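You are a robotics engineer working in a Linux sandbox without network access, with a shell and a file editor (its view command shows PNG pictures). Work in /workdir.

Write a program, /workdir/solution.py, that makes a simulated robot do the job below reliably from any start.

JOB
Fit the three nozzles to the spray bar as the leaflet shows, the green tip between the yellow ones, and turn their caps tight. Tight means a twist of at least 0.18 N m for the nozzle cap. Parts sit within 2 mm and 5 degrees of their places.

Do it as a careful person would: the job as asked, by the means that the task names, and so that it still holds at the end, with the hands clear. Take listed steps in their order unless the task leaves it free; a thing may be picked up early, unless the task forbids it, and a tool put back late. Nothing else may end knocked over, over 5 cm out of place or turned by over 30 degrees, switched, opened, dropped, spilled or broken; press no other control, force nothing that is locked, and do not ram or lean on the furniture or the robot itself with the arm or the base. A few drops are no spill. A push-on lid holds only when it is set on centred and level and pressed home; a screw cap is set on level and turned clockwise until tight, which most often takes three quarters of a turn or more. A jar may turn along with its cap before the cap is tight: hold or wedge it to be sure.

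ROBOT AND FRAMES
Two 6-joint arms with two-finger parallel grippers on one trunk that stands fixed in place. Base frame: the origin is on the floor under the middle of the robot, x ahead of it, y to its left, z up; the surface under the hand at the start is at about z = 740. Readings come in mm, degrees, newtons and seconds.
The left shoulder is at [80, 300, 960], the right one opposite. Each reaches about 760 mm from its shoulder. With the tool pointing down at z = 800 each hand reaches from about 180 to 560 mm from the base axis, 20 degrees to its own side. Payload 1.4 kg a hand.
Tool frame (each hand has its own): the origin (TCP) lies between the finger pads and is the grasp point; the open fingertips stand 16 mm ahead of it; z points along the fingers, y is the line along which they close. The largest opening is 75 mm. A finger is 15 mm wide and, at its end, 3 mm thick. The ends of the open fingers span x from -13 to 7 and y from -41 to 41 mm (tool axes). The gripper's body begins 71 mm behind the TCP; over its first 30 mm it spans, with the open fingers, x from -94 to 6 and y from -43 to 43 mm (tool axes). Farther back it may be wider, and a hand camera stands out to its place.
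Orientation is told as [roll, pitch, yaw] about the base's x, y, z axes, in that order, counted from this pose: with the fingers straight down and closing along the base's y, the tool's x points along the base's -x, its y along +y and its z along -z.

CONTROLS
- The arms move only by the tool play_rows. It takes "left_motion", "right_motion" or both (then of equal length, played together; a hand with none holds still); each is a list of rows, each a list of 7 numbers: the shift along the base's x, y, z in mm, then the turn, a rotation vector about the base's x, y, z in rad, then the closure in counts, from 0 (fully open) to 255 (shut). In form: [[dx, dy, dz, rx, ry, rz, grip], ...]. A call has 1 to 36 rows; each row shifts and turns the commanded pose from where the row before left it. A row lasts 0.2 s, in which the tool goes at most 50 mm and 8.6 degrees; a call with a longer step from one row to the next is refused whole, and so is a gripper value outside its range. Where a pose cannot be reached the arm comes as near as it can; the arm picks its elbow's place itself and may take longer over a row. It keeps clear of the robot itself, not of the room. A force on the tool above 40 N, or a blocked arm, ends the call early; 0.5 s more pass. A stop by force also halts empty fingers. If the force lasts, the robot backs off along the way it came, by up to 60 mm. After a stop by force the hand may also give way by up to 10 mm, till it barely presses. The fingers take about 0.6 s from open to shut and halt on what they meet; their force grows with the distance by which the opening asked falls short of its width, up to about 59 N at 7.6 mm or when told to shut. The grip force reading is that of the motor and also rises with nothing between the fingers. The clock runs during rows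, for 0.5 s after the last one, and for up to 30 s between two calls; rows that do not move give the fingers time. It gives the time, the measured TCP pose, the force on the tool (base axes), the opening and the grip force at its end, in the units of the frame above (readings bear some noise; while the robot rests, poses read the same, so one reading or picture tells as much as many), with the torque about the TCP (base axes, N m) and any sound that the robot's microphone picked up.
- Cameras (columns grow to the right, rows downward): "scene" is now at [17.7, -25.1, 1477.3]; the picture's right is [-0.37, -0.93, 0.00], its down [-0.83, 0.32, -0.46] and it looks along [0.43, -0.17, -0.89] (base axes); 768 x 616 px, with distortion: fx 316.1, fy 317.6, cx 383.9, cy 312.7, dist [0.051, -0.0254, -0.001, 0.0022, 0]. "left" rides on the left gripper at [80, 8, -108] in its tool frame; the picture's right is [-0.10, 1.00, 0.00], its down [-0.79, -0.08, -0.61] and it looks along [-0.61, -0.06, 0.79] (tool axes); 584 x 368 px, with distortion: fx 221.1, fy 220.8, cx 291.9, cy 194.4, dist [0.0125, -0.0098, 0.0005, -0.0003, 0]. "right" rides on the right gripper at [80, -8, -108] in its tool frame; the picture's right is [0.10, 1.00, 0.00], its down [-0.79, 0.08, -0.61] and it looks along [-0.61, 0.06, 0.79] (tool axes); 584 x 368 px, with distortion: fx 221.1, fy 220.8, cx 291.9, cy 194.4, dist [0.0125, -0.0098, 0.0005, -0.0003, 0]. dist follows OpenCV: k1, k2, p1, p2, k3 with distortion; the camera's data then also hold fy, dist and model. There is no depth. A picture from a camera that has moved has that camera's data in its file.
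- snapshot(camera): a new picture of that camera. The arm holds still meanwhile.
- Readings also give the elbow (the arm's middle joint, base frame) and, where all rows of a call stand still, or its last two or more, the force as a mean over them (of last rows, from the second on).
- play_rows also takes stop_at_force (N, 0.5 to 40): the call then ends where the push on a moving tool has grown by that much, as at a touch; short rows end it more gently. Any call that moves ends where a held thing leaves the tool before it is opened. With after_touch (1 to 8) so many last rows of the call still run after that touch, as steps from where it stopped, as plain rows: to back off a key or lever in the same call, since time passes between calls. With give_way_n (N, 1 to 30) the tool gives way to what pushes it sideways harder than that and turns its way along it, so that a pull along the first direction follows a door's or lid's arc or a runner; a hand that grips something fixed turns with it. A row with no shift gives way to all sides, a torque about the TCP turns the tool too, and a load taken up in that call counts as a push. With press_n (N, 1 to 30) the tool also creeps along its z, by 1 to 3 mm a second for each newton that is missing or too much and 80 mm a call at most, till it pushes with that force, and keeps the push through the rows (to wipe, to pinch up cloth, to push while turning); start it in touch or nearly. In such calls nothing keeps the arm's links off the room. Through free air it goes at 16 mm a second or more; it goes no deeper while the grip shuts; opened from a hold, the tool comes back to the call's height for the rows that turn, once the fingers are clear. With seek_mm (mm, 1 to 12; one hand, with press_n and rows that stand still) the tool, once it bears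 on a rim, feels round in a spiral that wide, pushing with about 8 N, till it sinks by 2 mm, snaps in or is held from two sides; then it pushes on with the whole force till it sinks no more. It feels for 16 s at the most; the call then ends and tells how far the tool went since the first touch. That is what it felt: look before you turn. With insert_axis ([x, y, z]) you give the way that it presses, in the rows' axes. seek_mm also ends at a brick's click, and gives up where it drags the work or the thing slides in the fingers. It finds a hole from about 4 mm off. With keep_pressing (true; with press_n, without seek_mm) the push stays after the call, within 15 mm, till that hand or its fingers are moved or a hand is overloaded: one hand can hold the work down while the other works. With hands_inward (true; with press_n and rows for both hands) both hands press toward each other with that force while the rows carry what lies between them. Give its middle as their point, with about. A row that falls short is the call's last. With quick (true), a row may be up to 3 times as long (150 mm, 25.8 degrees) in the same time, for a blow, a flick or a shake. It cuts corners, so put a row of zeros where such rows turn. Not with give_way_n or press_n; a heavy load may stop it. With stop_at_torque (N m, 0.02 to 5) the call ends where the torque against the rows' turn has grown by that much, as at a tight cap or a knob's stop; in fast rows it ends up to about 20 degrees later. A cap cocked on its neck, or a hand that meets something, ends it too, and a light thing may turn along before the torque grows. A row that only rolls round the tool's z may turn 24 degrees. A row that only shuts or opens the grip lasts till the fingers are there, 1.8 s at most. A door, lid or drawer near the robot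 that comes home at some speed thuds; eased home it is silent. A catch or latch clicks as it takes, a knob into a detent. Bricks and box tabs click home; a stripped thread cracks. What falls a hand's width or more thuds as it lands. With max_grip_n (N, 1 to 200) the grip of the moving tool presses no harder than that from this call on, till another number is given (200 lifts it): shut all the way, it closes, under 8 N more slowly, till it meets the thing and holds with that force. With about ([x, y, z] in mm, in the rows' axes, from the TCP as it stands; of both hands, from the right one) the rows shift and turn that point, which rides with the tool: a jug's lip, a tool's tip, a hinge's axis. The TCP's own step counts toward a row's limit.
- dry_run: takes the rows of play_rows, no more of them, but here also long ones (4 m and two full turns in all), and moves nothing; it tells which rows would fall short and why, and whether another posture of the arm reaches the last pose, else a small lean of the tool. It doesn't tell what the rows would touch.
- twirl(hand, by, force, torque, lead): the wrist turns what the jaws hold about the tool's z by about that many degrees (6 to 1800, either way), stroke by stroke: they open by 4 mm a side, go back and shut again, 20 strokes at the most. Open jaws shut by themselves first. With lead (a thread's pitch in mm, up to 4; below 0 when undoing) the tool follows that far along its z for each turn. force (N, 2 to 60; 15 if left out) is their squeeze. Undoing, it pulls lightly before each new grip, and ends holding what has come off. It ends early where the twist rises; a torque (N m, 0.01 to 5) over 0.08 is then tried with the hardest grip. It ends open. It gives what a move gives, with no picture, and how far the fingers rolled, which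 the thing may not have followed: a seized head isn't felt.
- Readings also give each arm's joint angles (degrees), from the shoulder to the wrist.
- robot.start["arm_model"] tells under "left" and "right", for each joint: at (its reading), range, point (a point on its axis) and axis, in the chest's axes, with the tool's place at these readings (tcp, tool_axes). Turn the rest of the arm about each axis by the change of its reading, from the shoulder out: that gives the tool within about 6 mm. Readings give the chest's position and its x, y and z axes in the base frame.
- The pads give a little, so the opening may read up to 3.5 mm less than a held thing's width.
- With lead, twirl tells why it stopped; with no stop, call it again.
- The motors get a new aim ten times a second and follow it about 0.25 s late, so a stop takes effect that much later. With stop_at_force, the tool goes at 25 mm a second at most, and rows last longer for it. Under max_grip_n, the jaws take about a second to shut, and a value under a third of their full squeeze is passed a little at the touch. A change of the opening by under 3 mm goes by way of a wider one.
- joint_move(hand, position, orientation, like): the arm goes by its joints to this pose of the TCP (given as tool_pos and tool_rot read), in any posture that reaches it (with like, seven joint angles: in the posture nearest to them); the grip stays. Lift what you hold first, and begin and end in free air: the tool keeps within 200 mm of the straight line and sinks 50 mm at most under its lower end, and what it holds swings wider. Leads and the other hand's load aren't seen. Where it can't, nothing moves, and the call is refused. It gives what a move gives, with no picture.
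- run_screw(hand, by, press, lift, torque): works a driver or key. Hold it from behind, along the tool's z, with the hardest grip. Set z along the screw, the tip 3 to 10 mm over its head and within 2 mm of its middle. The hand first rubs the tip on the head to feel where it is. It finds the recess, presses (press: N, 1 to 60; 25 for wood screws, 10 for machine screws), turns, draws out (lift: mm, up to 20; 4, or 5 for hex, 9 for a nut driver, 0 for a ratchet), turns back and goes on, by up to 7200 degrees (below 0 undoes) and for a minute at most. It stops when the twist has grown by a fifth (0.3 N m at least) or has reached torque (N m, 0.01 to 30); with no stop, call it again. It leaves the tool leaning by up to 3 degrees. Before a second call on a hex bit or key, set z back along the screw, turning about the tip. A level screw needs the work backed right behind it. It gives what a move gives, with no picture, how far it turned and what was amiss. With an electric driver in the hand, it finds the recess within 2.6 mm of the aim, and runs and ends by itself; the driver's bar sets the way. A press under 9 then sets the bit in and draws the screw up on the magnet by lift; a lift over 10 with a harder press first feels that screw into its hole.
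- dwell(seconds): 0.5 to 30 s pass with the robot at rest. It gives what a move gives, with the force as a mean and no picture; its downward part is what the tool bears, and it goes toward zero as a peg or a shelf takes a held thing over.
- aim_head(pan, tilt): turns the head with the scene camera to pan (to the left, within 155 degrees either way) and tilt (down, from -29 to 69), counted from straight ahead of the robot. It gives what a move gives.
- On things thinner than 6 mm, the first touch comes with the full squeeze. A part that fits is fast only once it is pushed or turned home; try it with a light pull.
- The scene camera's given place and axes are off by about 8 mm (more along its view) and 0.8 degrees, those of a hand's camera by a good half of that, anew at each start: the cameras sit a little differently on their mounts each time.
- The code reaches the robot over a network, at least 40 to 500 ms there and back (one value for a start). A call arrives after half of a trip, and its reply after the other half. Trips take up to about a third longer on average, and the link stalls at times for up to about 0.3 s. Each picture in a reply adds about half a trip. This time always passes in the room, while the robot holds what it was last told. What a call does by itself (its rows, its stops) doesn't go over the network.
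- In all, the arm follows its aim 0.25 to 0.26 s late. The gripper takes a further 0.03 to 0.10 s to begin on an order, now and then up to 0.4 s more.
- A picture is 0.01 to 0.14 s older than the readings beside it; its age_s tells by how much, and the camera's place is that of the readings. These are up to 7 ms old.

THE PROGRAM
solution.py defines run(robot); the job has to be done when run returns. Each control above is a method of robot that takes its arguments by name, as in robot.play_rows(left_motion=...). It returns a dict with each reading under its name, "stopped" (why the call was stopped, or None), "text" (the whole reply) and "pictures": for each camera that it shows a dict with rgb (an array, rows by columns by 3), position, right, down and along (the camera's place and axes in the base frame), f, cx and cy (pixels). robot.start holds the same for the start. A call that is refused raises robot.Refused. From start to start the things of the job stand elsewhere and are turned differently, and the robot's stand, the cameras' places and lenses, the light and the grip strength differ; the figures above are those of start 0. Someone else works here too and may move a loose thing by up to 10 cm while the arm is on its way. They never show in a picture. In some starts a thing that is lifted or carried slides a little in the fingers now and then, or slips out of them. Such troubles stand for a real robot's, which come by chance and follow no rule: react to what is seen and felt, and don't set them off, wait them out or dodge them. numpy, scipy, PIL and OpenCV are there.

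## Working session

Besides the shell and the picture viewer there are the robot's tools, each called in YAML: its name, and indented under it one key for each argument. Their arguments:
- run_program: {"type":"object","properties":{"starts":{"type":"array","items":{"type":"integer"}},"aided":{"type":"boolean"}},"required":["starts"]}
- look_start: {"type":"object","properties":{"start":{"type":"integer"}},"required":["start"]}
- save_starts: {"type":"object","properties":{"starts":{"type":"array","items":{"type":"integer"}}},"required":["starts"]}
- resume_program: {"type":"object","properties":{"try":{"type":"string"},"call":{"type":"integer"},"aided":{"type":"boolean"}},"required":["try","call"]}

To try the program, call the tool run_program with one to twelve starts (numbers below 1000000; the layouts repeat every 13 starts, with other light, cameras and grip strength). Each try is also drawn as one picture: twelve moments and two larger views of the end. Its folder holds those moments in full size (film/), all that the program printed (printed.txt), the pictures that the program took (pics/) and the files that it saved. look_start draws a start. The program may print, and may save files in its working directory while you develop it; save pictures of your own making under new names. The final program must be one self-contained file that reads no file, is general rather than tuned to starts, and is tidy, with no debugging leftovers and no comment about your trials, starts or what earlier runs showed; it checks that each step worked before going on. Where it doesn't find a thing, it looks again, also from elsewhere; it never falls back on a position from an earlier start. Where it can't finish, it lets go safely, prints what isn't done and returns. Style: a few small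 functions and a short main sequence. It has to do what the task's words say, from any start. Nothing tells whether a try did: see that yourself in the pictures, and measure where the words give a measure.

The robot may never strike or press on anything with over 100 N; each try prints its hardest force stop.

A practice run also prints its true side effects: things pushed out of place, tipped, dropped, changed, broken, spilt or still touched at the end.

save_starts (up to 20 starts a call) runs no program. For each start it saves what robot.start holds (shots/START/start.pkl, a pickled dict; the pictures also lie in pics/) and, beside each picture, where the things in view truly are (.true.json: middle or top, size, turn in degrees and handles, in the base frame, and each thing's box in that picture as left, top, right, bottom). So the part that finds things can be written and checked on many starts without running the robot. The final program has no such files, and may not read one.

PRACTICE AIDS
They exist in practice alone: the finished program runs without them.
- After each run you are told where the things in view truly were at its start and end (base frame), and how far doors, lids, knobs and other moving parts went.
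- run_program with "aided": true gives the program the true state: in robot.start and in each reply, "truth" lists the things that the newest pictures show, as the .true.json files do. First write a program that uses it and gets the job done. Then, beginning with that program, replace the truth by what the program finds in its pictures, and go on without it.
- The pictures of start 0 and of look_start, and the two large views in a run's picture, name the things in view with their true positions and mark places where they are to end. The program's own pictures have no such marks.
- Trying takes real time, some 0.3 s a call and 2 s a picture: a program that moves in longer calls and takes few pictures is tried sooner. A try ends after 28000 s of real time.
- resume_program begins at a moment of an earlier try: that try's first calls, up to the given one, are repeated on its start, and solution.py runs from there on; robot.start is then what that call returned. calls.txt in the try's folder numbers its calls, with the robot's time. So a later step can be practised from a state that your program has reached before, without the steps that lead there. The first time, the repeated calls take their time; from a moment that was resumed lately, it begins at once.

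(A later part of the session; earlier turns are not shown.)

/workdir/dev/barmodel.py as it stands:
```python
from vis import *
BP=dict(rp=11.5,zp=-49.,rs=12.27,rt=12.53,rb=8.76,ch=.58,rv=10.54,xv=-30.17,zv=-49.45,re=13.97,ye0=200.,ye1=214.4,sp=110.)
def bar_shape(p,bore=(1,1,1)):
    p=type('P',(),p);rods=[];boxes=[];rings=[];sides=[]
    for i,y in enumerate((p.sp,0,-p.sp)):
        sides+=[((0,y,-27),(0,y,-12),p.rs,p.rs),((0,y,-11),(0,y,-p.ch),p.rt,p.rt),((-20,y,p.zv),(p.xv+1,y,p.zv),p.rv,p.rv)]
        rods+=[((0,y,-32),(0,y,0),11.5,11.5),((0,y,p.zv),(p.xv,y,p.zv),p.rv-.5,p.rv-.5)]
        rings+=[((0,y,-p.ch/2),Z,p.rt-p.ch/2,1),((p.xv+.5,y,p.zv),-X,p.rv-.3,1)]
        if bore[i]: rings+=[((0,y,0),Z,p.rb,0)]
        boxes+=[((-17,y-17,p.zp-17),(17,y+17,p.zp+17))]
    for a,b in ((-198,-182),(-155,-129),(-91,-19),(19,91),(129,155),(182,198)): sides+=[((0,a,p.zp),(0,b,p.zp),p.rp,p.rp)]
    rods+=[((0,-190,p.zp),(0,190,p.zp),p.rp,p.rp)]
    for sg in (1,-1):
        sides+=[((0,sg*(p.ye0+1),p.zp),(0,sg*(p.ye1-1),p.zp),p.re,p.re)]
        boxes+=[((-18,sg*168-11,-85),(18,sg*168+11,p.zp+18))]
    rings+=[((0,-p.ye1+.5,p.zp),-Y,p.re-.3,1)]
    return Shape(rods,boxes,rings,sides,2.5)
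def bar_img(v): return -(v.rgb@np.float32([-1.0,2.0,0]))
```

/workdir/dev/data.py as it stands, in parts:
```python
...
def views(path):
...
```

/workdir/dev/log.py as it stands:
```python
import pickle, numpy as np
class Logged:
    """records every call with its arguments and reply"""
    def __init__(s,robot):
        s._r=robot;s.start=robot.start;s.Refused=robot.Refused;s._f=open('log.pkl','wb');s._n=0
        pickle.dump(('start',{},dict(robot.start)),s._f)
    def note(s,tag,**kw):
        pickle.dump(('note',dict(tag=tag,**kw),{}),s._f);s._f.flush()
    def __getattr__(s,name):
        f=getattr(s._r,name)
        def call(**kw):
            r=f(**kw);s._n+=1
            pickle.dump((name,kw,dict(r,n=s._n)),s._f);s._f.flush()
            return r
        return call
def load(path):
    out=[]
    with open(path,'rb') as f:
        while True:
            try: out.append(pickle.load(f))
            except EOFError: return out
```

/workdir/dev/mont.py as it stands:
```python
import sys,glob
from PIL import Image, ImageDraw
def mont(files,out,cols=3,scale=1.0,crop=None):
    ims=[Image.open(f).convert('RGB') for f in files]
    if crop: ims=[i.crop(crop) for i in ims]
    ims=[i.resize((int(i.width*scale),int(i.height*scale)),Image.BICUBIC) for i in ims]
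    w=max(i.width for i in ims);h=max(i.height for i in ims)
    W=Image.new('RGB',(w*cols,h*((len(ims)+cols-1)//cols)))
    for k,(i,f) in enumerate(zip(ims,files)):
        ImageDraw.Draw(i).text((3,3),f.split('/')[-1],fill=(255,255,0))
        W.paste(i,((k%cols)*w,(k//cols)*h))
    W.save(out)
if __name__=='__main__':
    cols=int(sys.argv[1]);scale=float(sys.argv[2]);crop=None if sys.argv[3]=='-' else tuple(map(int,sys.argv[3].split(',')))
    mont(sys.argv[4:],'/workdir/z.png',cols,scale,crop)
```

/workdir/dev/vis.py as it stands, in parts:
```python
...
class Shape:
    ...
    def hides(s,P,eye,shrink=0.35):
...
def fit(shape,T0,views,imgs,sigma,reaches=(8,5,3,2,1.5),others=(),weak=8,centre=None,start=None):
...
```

View /workdir/z.png

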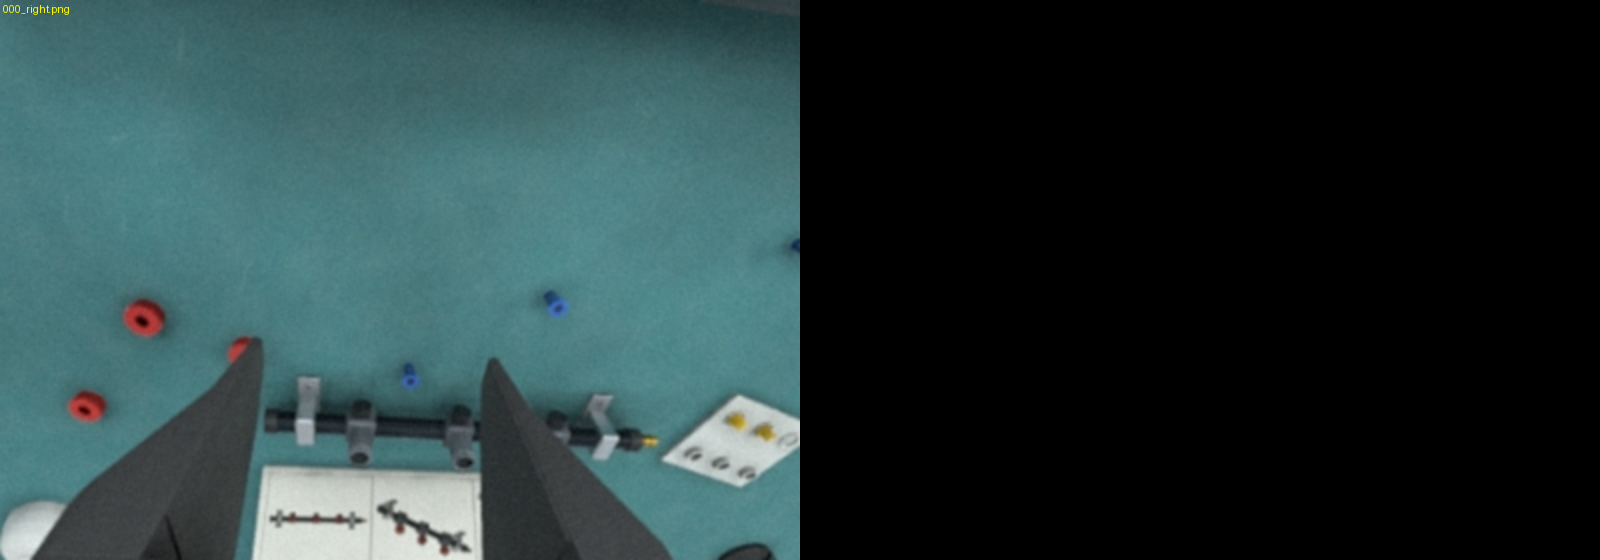

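```bash
cd /workdir
cat > dev/core.py <<'E'
"""Fit strainers, tips and caps to the spray bar and turn the caps tight.

Lengths are in mm and angles in radians unless a name says degrees. Poses are 4 x 4 matrices.
The arms' readings are off by several degrees, so both arms are calibrated against the bar with
their own cameras, and every grasp and insertion is guided by outlines fitted to the pictures.
"""
import itertools

import cv2
import numpy as np
from scipy.spatial.transform import Rotation

X, Y, Z = np.eye(3)
DEG = np.pi / 180
DOWN = np.diag([-1.0, 1.0, -1.0])      # the tool's axes with the fingers straight down
TABLE = 740.0
SOCKET_TOP = TABLE + 87.0
SOCKET_Y = (110.0, 0.0, -110.0)        # along the bar, from its middle socket


class Trouble(Exception):
    """A step did not work out; the caller looks again and retries."""


# ---------------------------------------------------------------- geometry

def unit(v):
    return v / np.maximum(np.linalg.norm(v, axis=-1, keepdims=True), 1e-12)


def rot(vector):
    return Rotation.from_rotvec(vector).as_matrix()


def rotvec(R):
    return Rotation.from_matrix(R).as_rotvec()


def frame(p=(0, 0, 0), R=np.eye(3)):
    p, R = np.asarray(p, float), np.asarray(R, float)
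    T = np.zeros(np.broadcast_shapes(p.shape[:-1], R.shape[:-2]) + (4, 4))
    T[..., :3, :3], T[..., :3, 3], T[..., 3, 3] = R, p, 1
    return T


def inv(T):
    return np.linalg.inv(T)


def apply(T, points):
    return np.asarray(points, float) @ T[:3, :3].T + T[:3, 3]


def shifted(T, by):
    return frame(T[..., :3, 3] + by, T[..., :3, :3])


def turned(T, vector, about):
    R = rot(vector)
    return frame(about + R @ (T[:3, 3] - about), R @ T[:3, :3])


def nudged(T, step):
    return frame(T[:3, 3] + step[:3], rot(step[3:]) @ T[:3, :3])


def gap(T, T0):
    """The step that nudges T0 onto T."""
    return np.r_[T[:3, 3] - T0[:3, 3], rotvec(T[:3, :3] @ T0[:3, :3].T)]


def swing(a, b):
    """The shortest turn that takes direction a to direction b."""
    a, b = unit(np.asarray(a, float)), unit(np.asarray(b, float))
    axis = np.cross(a, b)
    if np.linalg.norm(axis) < 1e-6:
        axis = np.cross(a, X if abs(a[0]) < 0.9 else Y)
    return unit(axis) * np.arccos(np.clip(a @ b, -1, 1))


def lever(arm):
    """Carries a small step (shift, turn) of a body to its point `arm` away."""
    A = np.eye(6)
    A[:3, 3:] = np.cross(np.eye(3), arm).T
    return A


def spread(mm, degrees):
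    return np.diag(np.r_[np.broadcast_to(mm, 3), np.broadcast_to(degrees, 3) * DEG] ** 2)


def heading(yaw, tilt):
    """The tool's axes when it faces along yaw with its fingers tilted forward from straight down."""
    yaw, tilt = np.broadcast_arrays(yaw, tilt)
    return Rotation.from_euler("yz", np.stack([-tilt, yaw], -1)).as_matrix() @ DOWN


def tilt_of(tool):
    return np.arctan2(-tool[2, 0], -tool[2, 2])


def yaw_of(tool):
    return np.arctan2(-tool[0, 1], tool[1, 1])


# ---------------------------------------------------------------- shapes and their outlines

class Shape:
    """A solid made of rods (start, end, radius at each) and boxes (low, high corner).

    Its outline consists of the rods' flanks and of rims (centre, axis, radius); spots are
    circles on its surface, bounded by +1 (the shape's colour inside) or -1 (outside).
    """

    def __init__(self, flanks, rims=(), spots=(), rods=(), boxes=(), pitch=1.3):
        self.flanks = [(np.array(a, float), np.array(b, float), ra, rb) for a, b, ra, rb in flanks]
        self.rods = self.flanks + [(np.array(a, float), np.array(b, float), r, r) for a, b, r in rods]
        self.boxes, self.pitch = np.array(boxes, float), pitch
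        circles = []
        for centre, axis, radius, *sign in list(rims) + list(spots):
            count = int(np.clip(6.3 * radius / pitch, 16, 44))
            out = rot(np.outer(np.arange(count) * 2 * np.pi / count, axis)) @ unit(np.cross(axis, (1, 2, 3)))
            circles.append(np.c_[centre + radius * out, out, np.tile(np.r_[axis, sum(sign)], (count, 1))])
        self.circles = np.vstack(circles)

    def crossed(self, points, eye, behind=False, shrink=0.35):
        """Whether the solid lies between each point and the eye (or anywhere on that line)."""
        way, first = eye - points, -np.inf if behind else 0.0
        hit = np.zeros(len(points), bool)

        def slab(origin, step, low, high):
            step = np.where(np.abs(step) < 1e-9, 1e-9, step)
            return np.sort([(low - origin) / step, (high - origin) / step], axis=0)

        for a, b, ra, rb in self.rods:
            length, axis = np.linalg.norm(b - a), unit(b - a)
            height, climb = (points - a) @ axis, way @ axis
            o, d = points - a - np.outer(height, axis), way - np.outer(climb, axis)
            A, B = (d * d).sum(1) + 1e-9, (o * d).sum(1)
            square = B * B - A * ((o * o).sum(1) - (min(ra, rb) - shrink) ** 2)
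            root = np.sqrt(np.maximum(square, 0))
            enter, leave = slab(height, climb, shrink, length - shrink)
            enter, leave = np.maximum(enter, (-B - root) / A), np.minimum(leave, (-B + root) / A)
            hit |= (square > 0) & (np.maximum(enter, first) < np.minimum(leave, 1))
        for low, high in self.boxes:
            enter, leave = slab(points, way, low, high)
            hit |= np.maximum(enter.max(1), first) < np.minimum(leave.min(1), 1)
        return hit

    def outline(self, eye):
        """Points, tangents and outward directions of the edges that are seen from the eye."""
        P, out, axis, sign = np.split(self.circles, [3, 6, 9], axis=1)
        face, flank, spot = ((eye - P) * axis).sum(1) > 0, ((eye - P) * out).sum(1) > 0, sign[:, 0] != 0
        edges = np.c_[P, np.cross(axis, out), np.where(sign != 0, out * sign, out + axis)]
        spots, edges = edges[spot & face], [edges[~spot & (face != flank)]]
        for a, b, ra, rb in self.flanks:
            length, axis = np.linalg.norm(b - a), unit(b - a)
            height = (eye - a) @ axis
            radial = eye - a - height * axis
            cosine = (ra + (rb - ra) * height / length) / max(np.linalg.norm(radial), 1e-6)
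            count = int(np.clip(length / self.pitch, 2, 22))
            for side in (1, -1) if abs(cosine) < 0.98 else ():
                out = cosine * unit(radial) + side * np.sqrt(1 - cosine ** 2) * np.cross(axis, unit(radial))
                p0, p1 = a + ra * out, b + rb * out
                along = (np.arange(count)[:, None] + 0.5) / count
                edges.append(np.c_[p0 + along * (p1 - p0), np.tile(np.r_[unit(p1 - p0), out], (count, 1))])
        edges = np.vstack(edges)
        edges = edges[~self.crossed(edges[:, :3] + 0.3 * edges[:, 6:], eye, behind=True)]
        return np.split(np.vstack([edges, spots[~self.crossed(spots[:, :3], eye)]]), 3, axis=1)


def bar_shape(open_sockets=(True, True, True)):
    """The spray bar; its origin is the middle of the centre socket's mouth."""
    flanks = [((0, a, -49), (0, b, -49), 11.5, 11.5)
              for a, b in ((-198, -182), (-155, -129), (-91, -19), (19, 91), (129, 155), (182, 198))]
    flanks += [((0, 201 * s, -49), (0, 213.4 * s, -49), 14, 14) for s in (1, -1)]
    boxes = [((-18, y - 11, -87), (18, y + 11, -31)) for y in (168, -168)]
    rims, spots, rods = [((0, -213.9, -49), -Y, 13.7)], [], [((0, -200, -49), (0, 200, -49), 11.5)]
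    for y, is_open in zip(SOCKET_Y, open_sockets):
        flanks += [((0, y, -29), (0, y, -12), 12.27, 12.27), ((0, y, -11), (0, y, -0.6), 12.53, 12.53),
                   ((-18, y, -49.45), (-29.2, y, -49.45), 10.54, 10.54)]
        rods += [((0, y, -34), (0, y, 0), 11.5), ((0, y, -49.45), (-30.2, y, -49.45), 10)]
        rims += [((0, y, -0.3), Z, 12.24), ((-29.7, y, -49.45), -X, 10.24)]
        spots += [((0, y, 0), Z, 8.76, 1)] * is_open
        boxes += [((-15, y - 16, -64), (15, y + 16, -33))]
    return Shape(flanks, rims, spots, rods, boxes, pitch=2.5)


def lathe(*pieces, spots=()):
    """A part turned about z from pieces (low, high, radius at each); its origin is its foot."""
    rims = [(h * Z, s * Z, r) for low, high, r0, r1 in pieces for h, s, r in ((low, -1, r0), (high, 1, r1))]
    return Shape([(low * Z, high * Z, r0, r1) for low, high, r0, r1 in pieces], rims, spots)


class Kind:
    """A kind of part: its shape, the tint that makes it stand out, and how it is held and seated."""

    def __init__(self, name, shape, tint, height, radius, pinch, width, seat):
        self.name, self.shape, self.tint = name, shape, np.float32(tint)
        self.height, self.radius = height, radius
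        self.pinch, self.width = pinch, width      # the height at which it is pinched, and its width there
        self.seat = seat                           # its foot's height over the socket's mouth when fitted


TIP_SHAPE = lathe((0, 4.3, 8.4, 8.4), (4.3, 17, 6.4, 5.9), (17, 18.8, 5.9, 4.7))
STRAINER = Kind("blue strainer", lathe((0, 25, 6.2, 6.2), (25, 26.6, 8.5, 8.5), spots=[(26.6 * Z, Z, 3.9, -1)]),
                (0, -1, 1), 26.6, 8.5, 25.5, 17.0, -31.0)
YELLOW = Kind("yellow tip", TIP_SHAPE, (0, 1, -1), 18.8, 8.5, 13.0, 12.4, -4.5)
GREEN = Kind("green tip", TIP_SHAPE, (0, 1, -1), 18.8, 8.5, 13.0, 12.4, -4.5)
CAP = Kind("cap", lathe((0, 14.7, 17.1, 17.0)), (1, -1, 0), 15.0, 17.0, 8.5, 34.0, -10.0)
BAR_TINT = np.float32([1, -2, 0])


# ---------------------------------------------------------------- pictures

class View:
    """A picture with the pose of its camera and a mask of what the gripper hides."""

    def __init__(self, picture):
        self.rgb = picture["rgb"].astype(np.float32)
        axes = np.array([picture["right"], picture["down"], picture["along"]]).T
        self.pose = frame(picture["position"], rot(rotvec(axes)))
        self.focal = np.array([picture["f"], picture.get("fy", picture["f"])])
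        self.centre = np.array([picture["cx"], picture["cy"]])
        self.dist = np.array(picture.get("dist", np.zeros(5)), float)
        self.hidden = np.zeros(self.rgb.shape[:2], bool)

    @property
    def eye(self):
        return self.pose[:3, 3]

    def local(self, points):
        return (points - self.eye) @ self.pose[:3, :3]

    def project(self, points):
        Q = self.local(points)
        x, y = np.moveaxis(np.clip(Q[..., :2] / np.maximum(Q[..., 2:], 1e-3), -1.8, 1.8), -1, 0)
        r = x * x + y * y
        k1, k2, p1, p2, k3 = self.dist
        gain = 1 + r * (k1 + r * (k2 + r * k3))
        return self.centre + self.focal * np.stack([x * gain + 2 * p1 * x * y + p2 * (r + 2 * x * x),
                                                    y * gain + 2 * p2 * x * y + p1 * (r + 2 * y * y)], -1)

    def rays(self, pixels):
        K = np.array([[self.focal[0], 0, self.centre[0]], [0, self.focal[1], self.centre[1]], [0, 0, 1]])
        flat = cv2.undistortPoints(np.array(pixels, float).reshape(-1, 1, 2), K, self.dist).reshape(-1, 2)
        return unit(np.c_[flat, np.ones(len(flat))] @ self.pose[:3, :3].T)

    def on_level(self, pixel, z):
        ray = self.rays(pixel)[0]
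        return self.eye + ray * (z - self.eye[2]) / min(ray[2], -1e-3)

    def sees(self, points, margin=2):
        uv = self.project(points)
        inside = ((uv > margin) & (uv < np.array(self.hidden.shape[::-1]) - 1 - margin)).all(-1)
        at = np.where(inside[..., None], uv, 0).round().astype(int)
        return inside & (self.local(points)[..., 2] > 15) & ~self.hidden[at[..., 1], at[..., 0]]

    def sample(self, image, points):
        uv = self.project(points).astype(np.float32)
        return cv2.remap(image, uv.reshape(len(uv), -1, 2), None, cv2.INTER_LINEAR).reshape(
            uv.shape[:-1] + image.shape[2:])

    def cover(self, hulls, grow):
        """Marks the convex hulls of these sets of points as hidden."""
        mask = np.zeros(self.hidden.shape, np.uint8)
        for points in hulls:
            points = points[self.local(points)[:, 2] > 5]
            if len(points):
                cv2.fillConvexPoly(mask, cv2.convexHull(self.project(points).round().astype(np.int32)), 1)
        self.hidden |= cv2.dilate(mask, np.ones((2 * grow + 1,) * 2, np.uint8)) > 0


def seen_outline(view, shape, pose, others=()):
    """The visible outline's points in the room, their pixels and their outward normals there."""
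    P, tangent, out = shape.outline(apply(inv(pose), view.eye))
    P = apply(pose, P)
    seen = view.sees(P)
    for other, at in others:
        seen &= ~other.crossed(apply(inv(at), P), apply(inv(at), view.eye), shrink=-1.0)
    P, tangent, out = P[seen], tangent[seen] @ pose[:3, :3].T, out[seen] @ pose[:3, :3].T
    uv = view.project(P)
    normal = unit((view.project(P + 0.1 * tangent) - uv)[:, ::-1] * [1, -1])
    return P, uv, normal * np.sign(((view.project(P + 0.1 * out) - uv) * normal).sum(1))[:, None]


def find_edges(image, uv, normal, reach):
    """How far along each normal the image falls most steeply, and how clear that edge is (0 to 1)."""
    steps = np.arange(-reach - 2, reach + 2.01, 0.5)
    grid, across = uv[:, None] + steps[:, None] * normal[:, None], normal[:, None, ::-1] * [1, -1]
    profile = sum(cv2.remap(image, (grid + k * across).astype(np.float32), None, cv2.INTER_CUBIC,
                            borderMode=cv2.BORDER_REPLICATE) for k in (-0.8, 0, 0.8)) / 3
    taps = np.arange(-2, 2.01, 0.5)
    taps = -taps * np.exp(-taps ** 2 / 1.28)
    fall = cv2.filter2D(profile, -1, np.float32([taps / taps[taps > 0].sum()]))[:, 3:-3]
    before, here, after, steps = fall[:, :-2], fall[:, 1:-1], fall[:, 2:], steps[4:-4]
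    merit = ((here >= before) & (here > after)) * np.sqrt(np.maximum(here, 0)) * np.exp(-0.5 * (steps / reach) ** 2)
    best = np.arange(len(uv)), merit.argmax(1)
    a, b, c = before[best], here[best], after[best]
    offset = steps[best[1]] + 0.5 * np.clip(0.5 * (a - c) / np.minimum(a - 2 * b + c, -1e-6), -1, 1)
    return offset, np.clip(b / 8 - 0.5, 0, 1) * (merit[best] > 0)


class Fit:
    """A fitted pose, its covariance, and how much of the outline met an edge (a count, a share)."""

    def __init__(self, pose, cov, met=0.0, share=0.0):
        self.pose, self.cov, self.met, self.share = pose, cov, met, share


def fit_outline(shape, tint, views, prior, cov, start=None, others=(), reaches=(6, 4, 3, 2, 2)):
    """Moves the shape until its outline lies on the edges in all views.

    Blur makes outlines look a little wider or narrower, so each view has that as an unknown too.
    """
    pose, size = prior if start is None else start, 6 + len(views)
    images = [view.rgb @ tint for view in views]
    weight = np.eye(size) / 0.3 ** 2
    weight[:6, :6] = np.linalg.inv(cov)
    for reach in reaches:
        rows = []
        for k, (view, image) in enumerate(zip(views, images)):
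            P, uv, normal = seen_outline(view, shape, pose, others)
            if len(P):
                Q = view.local(P)
                m = normal * view.focal / Q[:, 2:]
                push = np.c_[m, -(m * Q[:, :2]).sum(1) / Q[:, 2]] @ view.pose[:3, :3].T
                rows.append(np.c_[push, np.cross(P - pose[:3, 3], push), np.tile(np.eye(len(views))[k], (len(P), 1)),
                                  np.transpose(find_edges(image, uv, normal, reach))])
        if not rows:
            return Fit(prior, cov)
        rows = np.vstack(rows)
        J, offset, clear = rows[:, :-2], rows[:, -2], rows[:, -1]
        pull, step = weight @ np.r_[gap(pose, prior), np.zeros(len(views))], np.zeros(size)
        for scale in np.maximum(reach / np.array([2, 3, 3]), 0.7):
            w = clear / (1 + ((offset - J @ step) / scale) ** 2) ** 2 / max(reach / 3, 0.8) ** 2
            H = J.T @ (J * w[:, None]) + weight
            step = np.linalg.solve(H, J.T @ (w * offset) - pull)
        pose = nudged(pose, step[:6])
    met = clear * (np.abs(offset - J @ step) < 0.9)
    return Fit(pose, np.linalg.inv(H)[:6, :6], met.sum(), met.mean())


def search_outline(shape, tint, view, prior, cov, span, ranges=(1.0,), others=()):
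    """Like fit_outline, for a shape that may lie up to `span` pixels from where it is expected."""
    image = cv2.GaussianBlur(view.rgb @ tint, (0, 0), 1.5)
    slope = np.array(np.gradient(image))[::-1]
    slope = np.pad(slope / (np.hypot(*slope) + 4) * ~view.hidden, ((0, 0), (span, span), (span, span)))
    guesses = []
    for scale in ranges:
        pose = shifted(prior, (prior[:3, 3] - view.eye) * (scale - 1))
        _, uv, normal = seen_outline(view, shape, pose, others)
        votes = np.zeros((2 * span + 1,) * 2)
        for (u, v), n in zip(uv.round().astype(int), normal):
            patch = slope[:, v:v + 2 * span + 1, u:u + 2 * span + 1]
            votes += np.maximum(-n[0] * patch[0] - n[1] * patch[1], 0) ** 3
        for _ in range(3 if len(uv) else 0):
            v, u = np.unravel_index(votes.argmax(), votes.shape)
            turn = swing(*view.rays([uv.mean(0), uv.mean(0) + (u - span, v - span)]))
            guesses.append((votes[v, u], turned(pose, turn, view.eye)))
            votes[max(v - 5, 0):v + 6, max(u - 5, 0):u + 6] = 0
    guesses = sorted(guesses, key=lambda guess: -guess[0])[:1 + len(ranges)]
    fits = [fit_outline(shape, tint, [view], prior, cov, start, others, (8, 6, 4, 3, 2, 2)) for _, start in guesses]
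    return max(fits, key=lambda fit: fit.met, default=Fit(prior, cov))


def find_fingertips(view, guesses):
    """The pixels of the two dark fingers' ends, near the guessed ones."""
    green = cv2.GaussianBlur(view.rgb[..., 1], (0, 0), 0.6)
    up = unit((guesses[1] - guesses[0])[::-1] * [1, -1])
    up, ends = -up * np.sign(up[1]), []
    for guess in guesses:
        u, v = (guess - (26, 24)).round().astype(int)
        patch = cv2.resize(green[v:v + 64, u:u + 52], None, fx=8, fy=8, interpolation=cv2.INTER_CUBIC)
        dark, table = np.percentile(patch, 4), np.median(patch[:160])
        labels = cv2.connectedComponents((patch < 0.42 * dark + 0.58 * table).astype(np.uint8))[1]
        finger = np.bincount(labels[-1], minlength=2)[1:].argmax() + 1
        pixels = (np.argwhere(labels == finger)[:, ::-1] + 0.5) / 8 - 0.5 + (u, v)
        if len(pixels) < 500:
            raise Trouble("a finger does not show in its camera")
        top = np.sort(pixels @ up)[-20]
        middle = pixels[pixels @ up > top - 3].mean(0)
        ends.append(middle + (top - middle @ up) * up)
    return np.array(ends)


# ---------------------------------------------------------------- the arms

FINGER_END = np.array([7.0, 1.3, 13.0])      # the corner that the hand's camera sees, with the jaws shut
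JOINT_LOW = np.array([-120, -60, 14, -68, -80, -111]) * DEG
JOINT_HIGH = np.array([120, 110, 150, 96, 80, 111]) * DEG
FRICTION = np.array([0.22, 0.75, 0.3, 0.45, 0.33, 0.3]) * DEG      # how far each joint trails its command


class Chain:
    """An arm's kinematics. The joints: swivel, shoulder, elbow, wrist pitch, wrist yaw, roll."""

    def __init__(self, start, side):
        model = start["arm_model"][side]
        points = np.array(model["point"]) + start["chest position"]
        axes = np.array(model["tool_axes"]).T
        tcp = np.array(model["tcp"]) + start["chest position"]
        wrist = points[6] + axes[:, 2] * ((points[5] - points[6]) @ axes[:, 2])
        self.base = np.r_[points[0, :2], points[1, 2]]
        self.links = np.linalg.norm(np.diff([self.base, points[1], points[3], points[4], wrist], axis=0), axis=1)
        self.wrist = (wrist - tcp) @ axes * (1, 0, 1)

    def forward(self, q):
        """The tool's poses and the points of base, shoulder, elbow, wrist pitch and wrist."""
        q = np.asarray(q, float)
        swivel, pitch = rot(q[..., :1] * Z), np.cumsum(q[..., 1:4], -1)[..., None]
        out = swivel[..., :, 0]
        steps = np.concatenate([out[..., None, :], np.sin(pitch) * out[..., None, :] + np.cos(pitch) * Z], -2)
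        points = self.base + np.cumsum(np.concatenate([0 * steps[..., :1, :], steps * self.links[:, None]], -2), -2)
        R = swivel @ rot(pitch[..., 2, :] * Y) @ rot(q[..., 4:5] * X) @ rot(q[..., 5:] * Z)
        return frame(points[..., 4, :] - R @ self.wrist, R), points

    def inverse(self, tool):
        """The joint angles for these poses, and whether each is well within reach."""
        R = tool[..., :3, :3]
        wrist = tool[..., :3, 3] + R @ self.wrist - self.base
        swivel = np.arctan2(wrist[..., 1], wrist[..., 0])
        R = rot(-swivel[..., None] * Z) @ R
        pitch = np.arctan2(R[..., 0, 2], R[..., 2, 2]) % (2 * np.pi)
        offset, upper, fore, hand = self.links
        r = np.hypot(wrist[..., 0], wrist[..., 1]) - offset - hand * np.sin(pitch)
        h = wrist[..., 2] - hand * np.cos(pitch)
        elbow = np.arccos(np.clip((r * r + h * h - upper ** 2 - fore ** 2) / (2 * upper * fore), -1, 1))
        shoulder = np.arctan2(r, h) - np.arctan2(fore * np.sin(elbow), upper + fore * np.cos(elbow))
        q = np.stack([swivel, shoulder, elbow, pitch - shoulder - elbow, np.arcsin(np.clip(-R[..., 1, 2], -1, 1)),
                      np.arctan2(R[..., 1, 0], R[..., 1, 1])], -1)
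        return q, ((q > JOINT_LOW) & (q < JOINT_HIGH)).all(-1)

    def jacobian(self, q, mount=np.eye(4)):
        poses = self.forward(q + np.vstack([np.zeros(6), 1e-4 * np.eye(6)]))[0] @ mount
        return np.array([gap(pose, poses[0]) for pose in poses[1:]]).T / 1e-4


def finger_hulls(tool, opening):
    """Points that span each finger and the gripper's body."""
    finger = np.array([(8, 0, 14), (8, 3, 14), (-2, 0, 16), (-2, 3, 16), (7, 0, -62), (7, 24, -45), (7, 32, -62),
                       (-70, 0, -71), (-70, 32, -71)]) + (0, opening / 2, 0)
    body = list(itertools.product((8, -94), (-46, 46), (-62, -100)))
    return [apply(tool, points) for points in (finger, finger * (1, -1, 1), body)]


class Arm:
    """One arm. Its `q` and `tool` are the best estimates of where it truly is."""

    def __init__(self, robot, side):
        self.robot, self.side, self.sign = robot, side, 1 if side == "left" else -1
        self.chain = Chain(robot.start, side)
        self.offsets, self.grip, self.load = np.zeros(6), 0, None
        self.take(robot.start)
        self.command = self.reading
        self.mount = inv(self.reading) @ View(robot.start["pictures"][side]).pose

    def take(self, reply):
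        axes = Rotation.from_euler("xyz", reply[self.side + "_tool_rot"], degrees=True).as_matrix() @ DOWN
        self.reading, self.reply = frame(reply[self.side + "_tool_pos"], axes), reply
        self.opening = reply[self.side + "_width"]

    @property
    def q(self):
        return self.chain.inverse(self.reading)[0] + self.offsets

    @property
    def tool(self):
        return self.chain.forward(self.q)[0]

    def play(self, commands, **options):
        """Sends the tool through these commanded poses, a row each."""
        for first in range(0, len(commands), 36):
            batch = [self.command] + list(commands[first:first + 36])
            rows = [[*map(float, gap(b, a)), self.grip] for a, b in zip(batch, batch[1:])]
            self.take(self.robot.play_rows(**{self.side + "_motion": rows}, **options))
            self.command = batch[-1]
            if self.reply["stopped"]:
                self.command = self.reading
                break
        return self.reply["stopped"]

    def follow(self, path, speed=150.0, lead=1.0, **options):
        """Goes through the joint angles of `path`, leading each joint by its friction."""
        here, track = self.q, []
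        aim = self.chain.inverse(self.command)[0] + self.offsets
        for goal in path:
            step = gap(*self.chain.forward([goal, here])[0])
            size = max(np.linalg.norm(step[:3]), 280 * np.linalg.norm(step[3:]), 170 * np.abs(goal - here).max())
            ahead = lead * FRICTION * np.clip((goal - here) / (0.15 * DEG), -1, 1)
            count = int(size / (0.2 * speed)) + 1
            track += list(np.linspace(here, goal, count + 1)[1:] + ahead)
            here = goal
        poses = [self.command]
        for q in track:
            for count in itertools.count(1):
                rows = self.chain.forward(np.linspace(aim, q, count + 1) - self.offsets)[0]
                steps = np.array([gap(b, a) for a, b in zip(rows, rows[1:])])
                if np.linalg.norm(steps[:, :3], axis=1).max() < 47 and np.linalg.norm(steps[:, 3:], axis=1).max() < 0.14:
                    break
            poses, aim = poses + list(rows[1:]), q
        return self.play(poses[1:], **options)

    def line(self, goal, start=None):
        """Joint angles along the straight line to a pose, or None if it leaves the arm's reach."""
        start = self.tool if start is None else start
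        step = gap(goal, start)
        count = int(max(np.linalg.norm(step[:3]) / 20, np.linalg.norm(step[3:]) / (6 * DEG))) + 1
        q, _ = self.chain.inverse(np.array([nudged(start, step * (k + 1) / count) for k in range(count)]))
        return q if ((q > JOINT_LOW - 6 * DEG) & (q < JOINT_HIGH + 4 * DEG)).all() else None

    def slide(self, goal, speed=60.0, **options):
        path = self.line(goal)
        if path is None:
            raise Trouble(f"the {self.side} arm does not reach")
        return self.follow(path, speed, **options)

    def jaws(self, opening, **options):
        self.grip = int(np.clip(round(255 * (1 - opening / 75)), 0, 255))
        self.play([self.command] * 2, **options)

    def look(self):
        view = View(self.robot.snapshot(camera=self.side)["pictures"][self.side])
        view.pose = self.tool @ self.mount
        view.cover(finger_hulls(self.tool, self.opening), 2)
        return view

    def find_mount(self):
        """Finds where the camera sits on the hand, from the fingertips at two openings."""
        A, b = [], []
        for opening in (75, 44):
            self.jaws(opening)
            view = self.look()
            ends = (FINGER_END + self.opening / 2 * Y) * np.array([(1, -1, 1), (1, 1, 1)])
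            rays = view.rays(find_fingertips(view, view.project(apply(self.tool, ends)))) @ self.tool[:3, :3]
            A += [np.eye(3) - np.outer(ray, ray) for ray in rays]
            b += [across @ end for across, end in zip(A[-2:], ends)]
        A, b = np.vstack(A), np.concatenate(b)
        place = np.linalg.lstsq(A, b, rcond=None)[0]
        if np.abs(A @ place - b).max() > 1.0 or np.linalg.norm(place - self.mount[:3, 3]) > 25:
            raise Trouble("the fingertips do not show clearly")
        self.mount[:3, 3] = place
E
cd dev; cat > t1.py <<'E'
from core import *
from log import load
np.set_printoptions(precision=2,suppress=True,linewidth=220)
L=load('../runs/005_start7/log.pkl');s=L[0][2]
class R: start=s
for h in ('left','right'):
    a=Arm(R,h);print(a.chain.links,a.chain.wrist,a.chain.base)
    E=[]
    for n,k,r in L:
        if n=='play_rows':
            a.take(r);q,ok=a.chain.inverse(a.reading);E.append(np.r_[q/DEG*[-a.sign,1,1,1,a.sign,a.sign]-np.array(r[h+'_joint angles'])[[0,1,3,4,5,6]],gap(a.tool,a.reading)])
    print(np.mean(E,0),np.std(E,0))
print(tilt_of(frame(R=heading(.3,.5))),yaw_of(frame(R=heading(.3,.5))),heading(0,.5)[:,2], lever(np.array([1.,0,0]))@[0,0,0,0,0,1])
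E
python3 t1.py
```

```text
[ 20.   263.98 252.23  73.94] [ -43.94   -0.   -166.33] [ 60.  299.8 960.1]
[ -0.03   0.   -13.73  13.74 -90.95  30.75   0.     0.     0.     0.    -0.    -0.  ] [ 0.04  0.05  0.06  0.06 12.31 41.61  0.    0.    0.    0.    0.    0.  ]
[ 20.04 264.01 252.28  74.01] [ -44.01   -0.   -166.33] [  60.  -300.2  960.1]
[  0.04  -0.03 -13.73  13.74 -91.89  48.27  -0.     0.     0.    -0.    -0.     0.  ] [ 0.04  0.04  0.06  0.05  8.94 39.83  0.    0.    0.    0.    0.    0.  ]
0.5 0.3 [ 0.48  0.   -0.88] [0. 1. 0. 0. 0. 1.]
```

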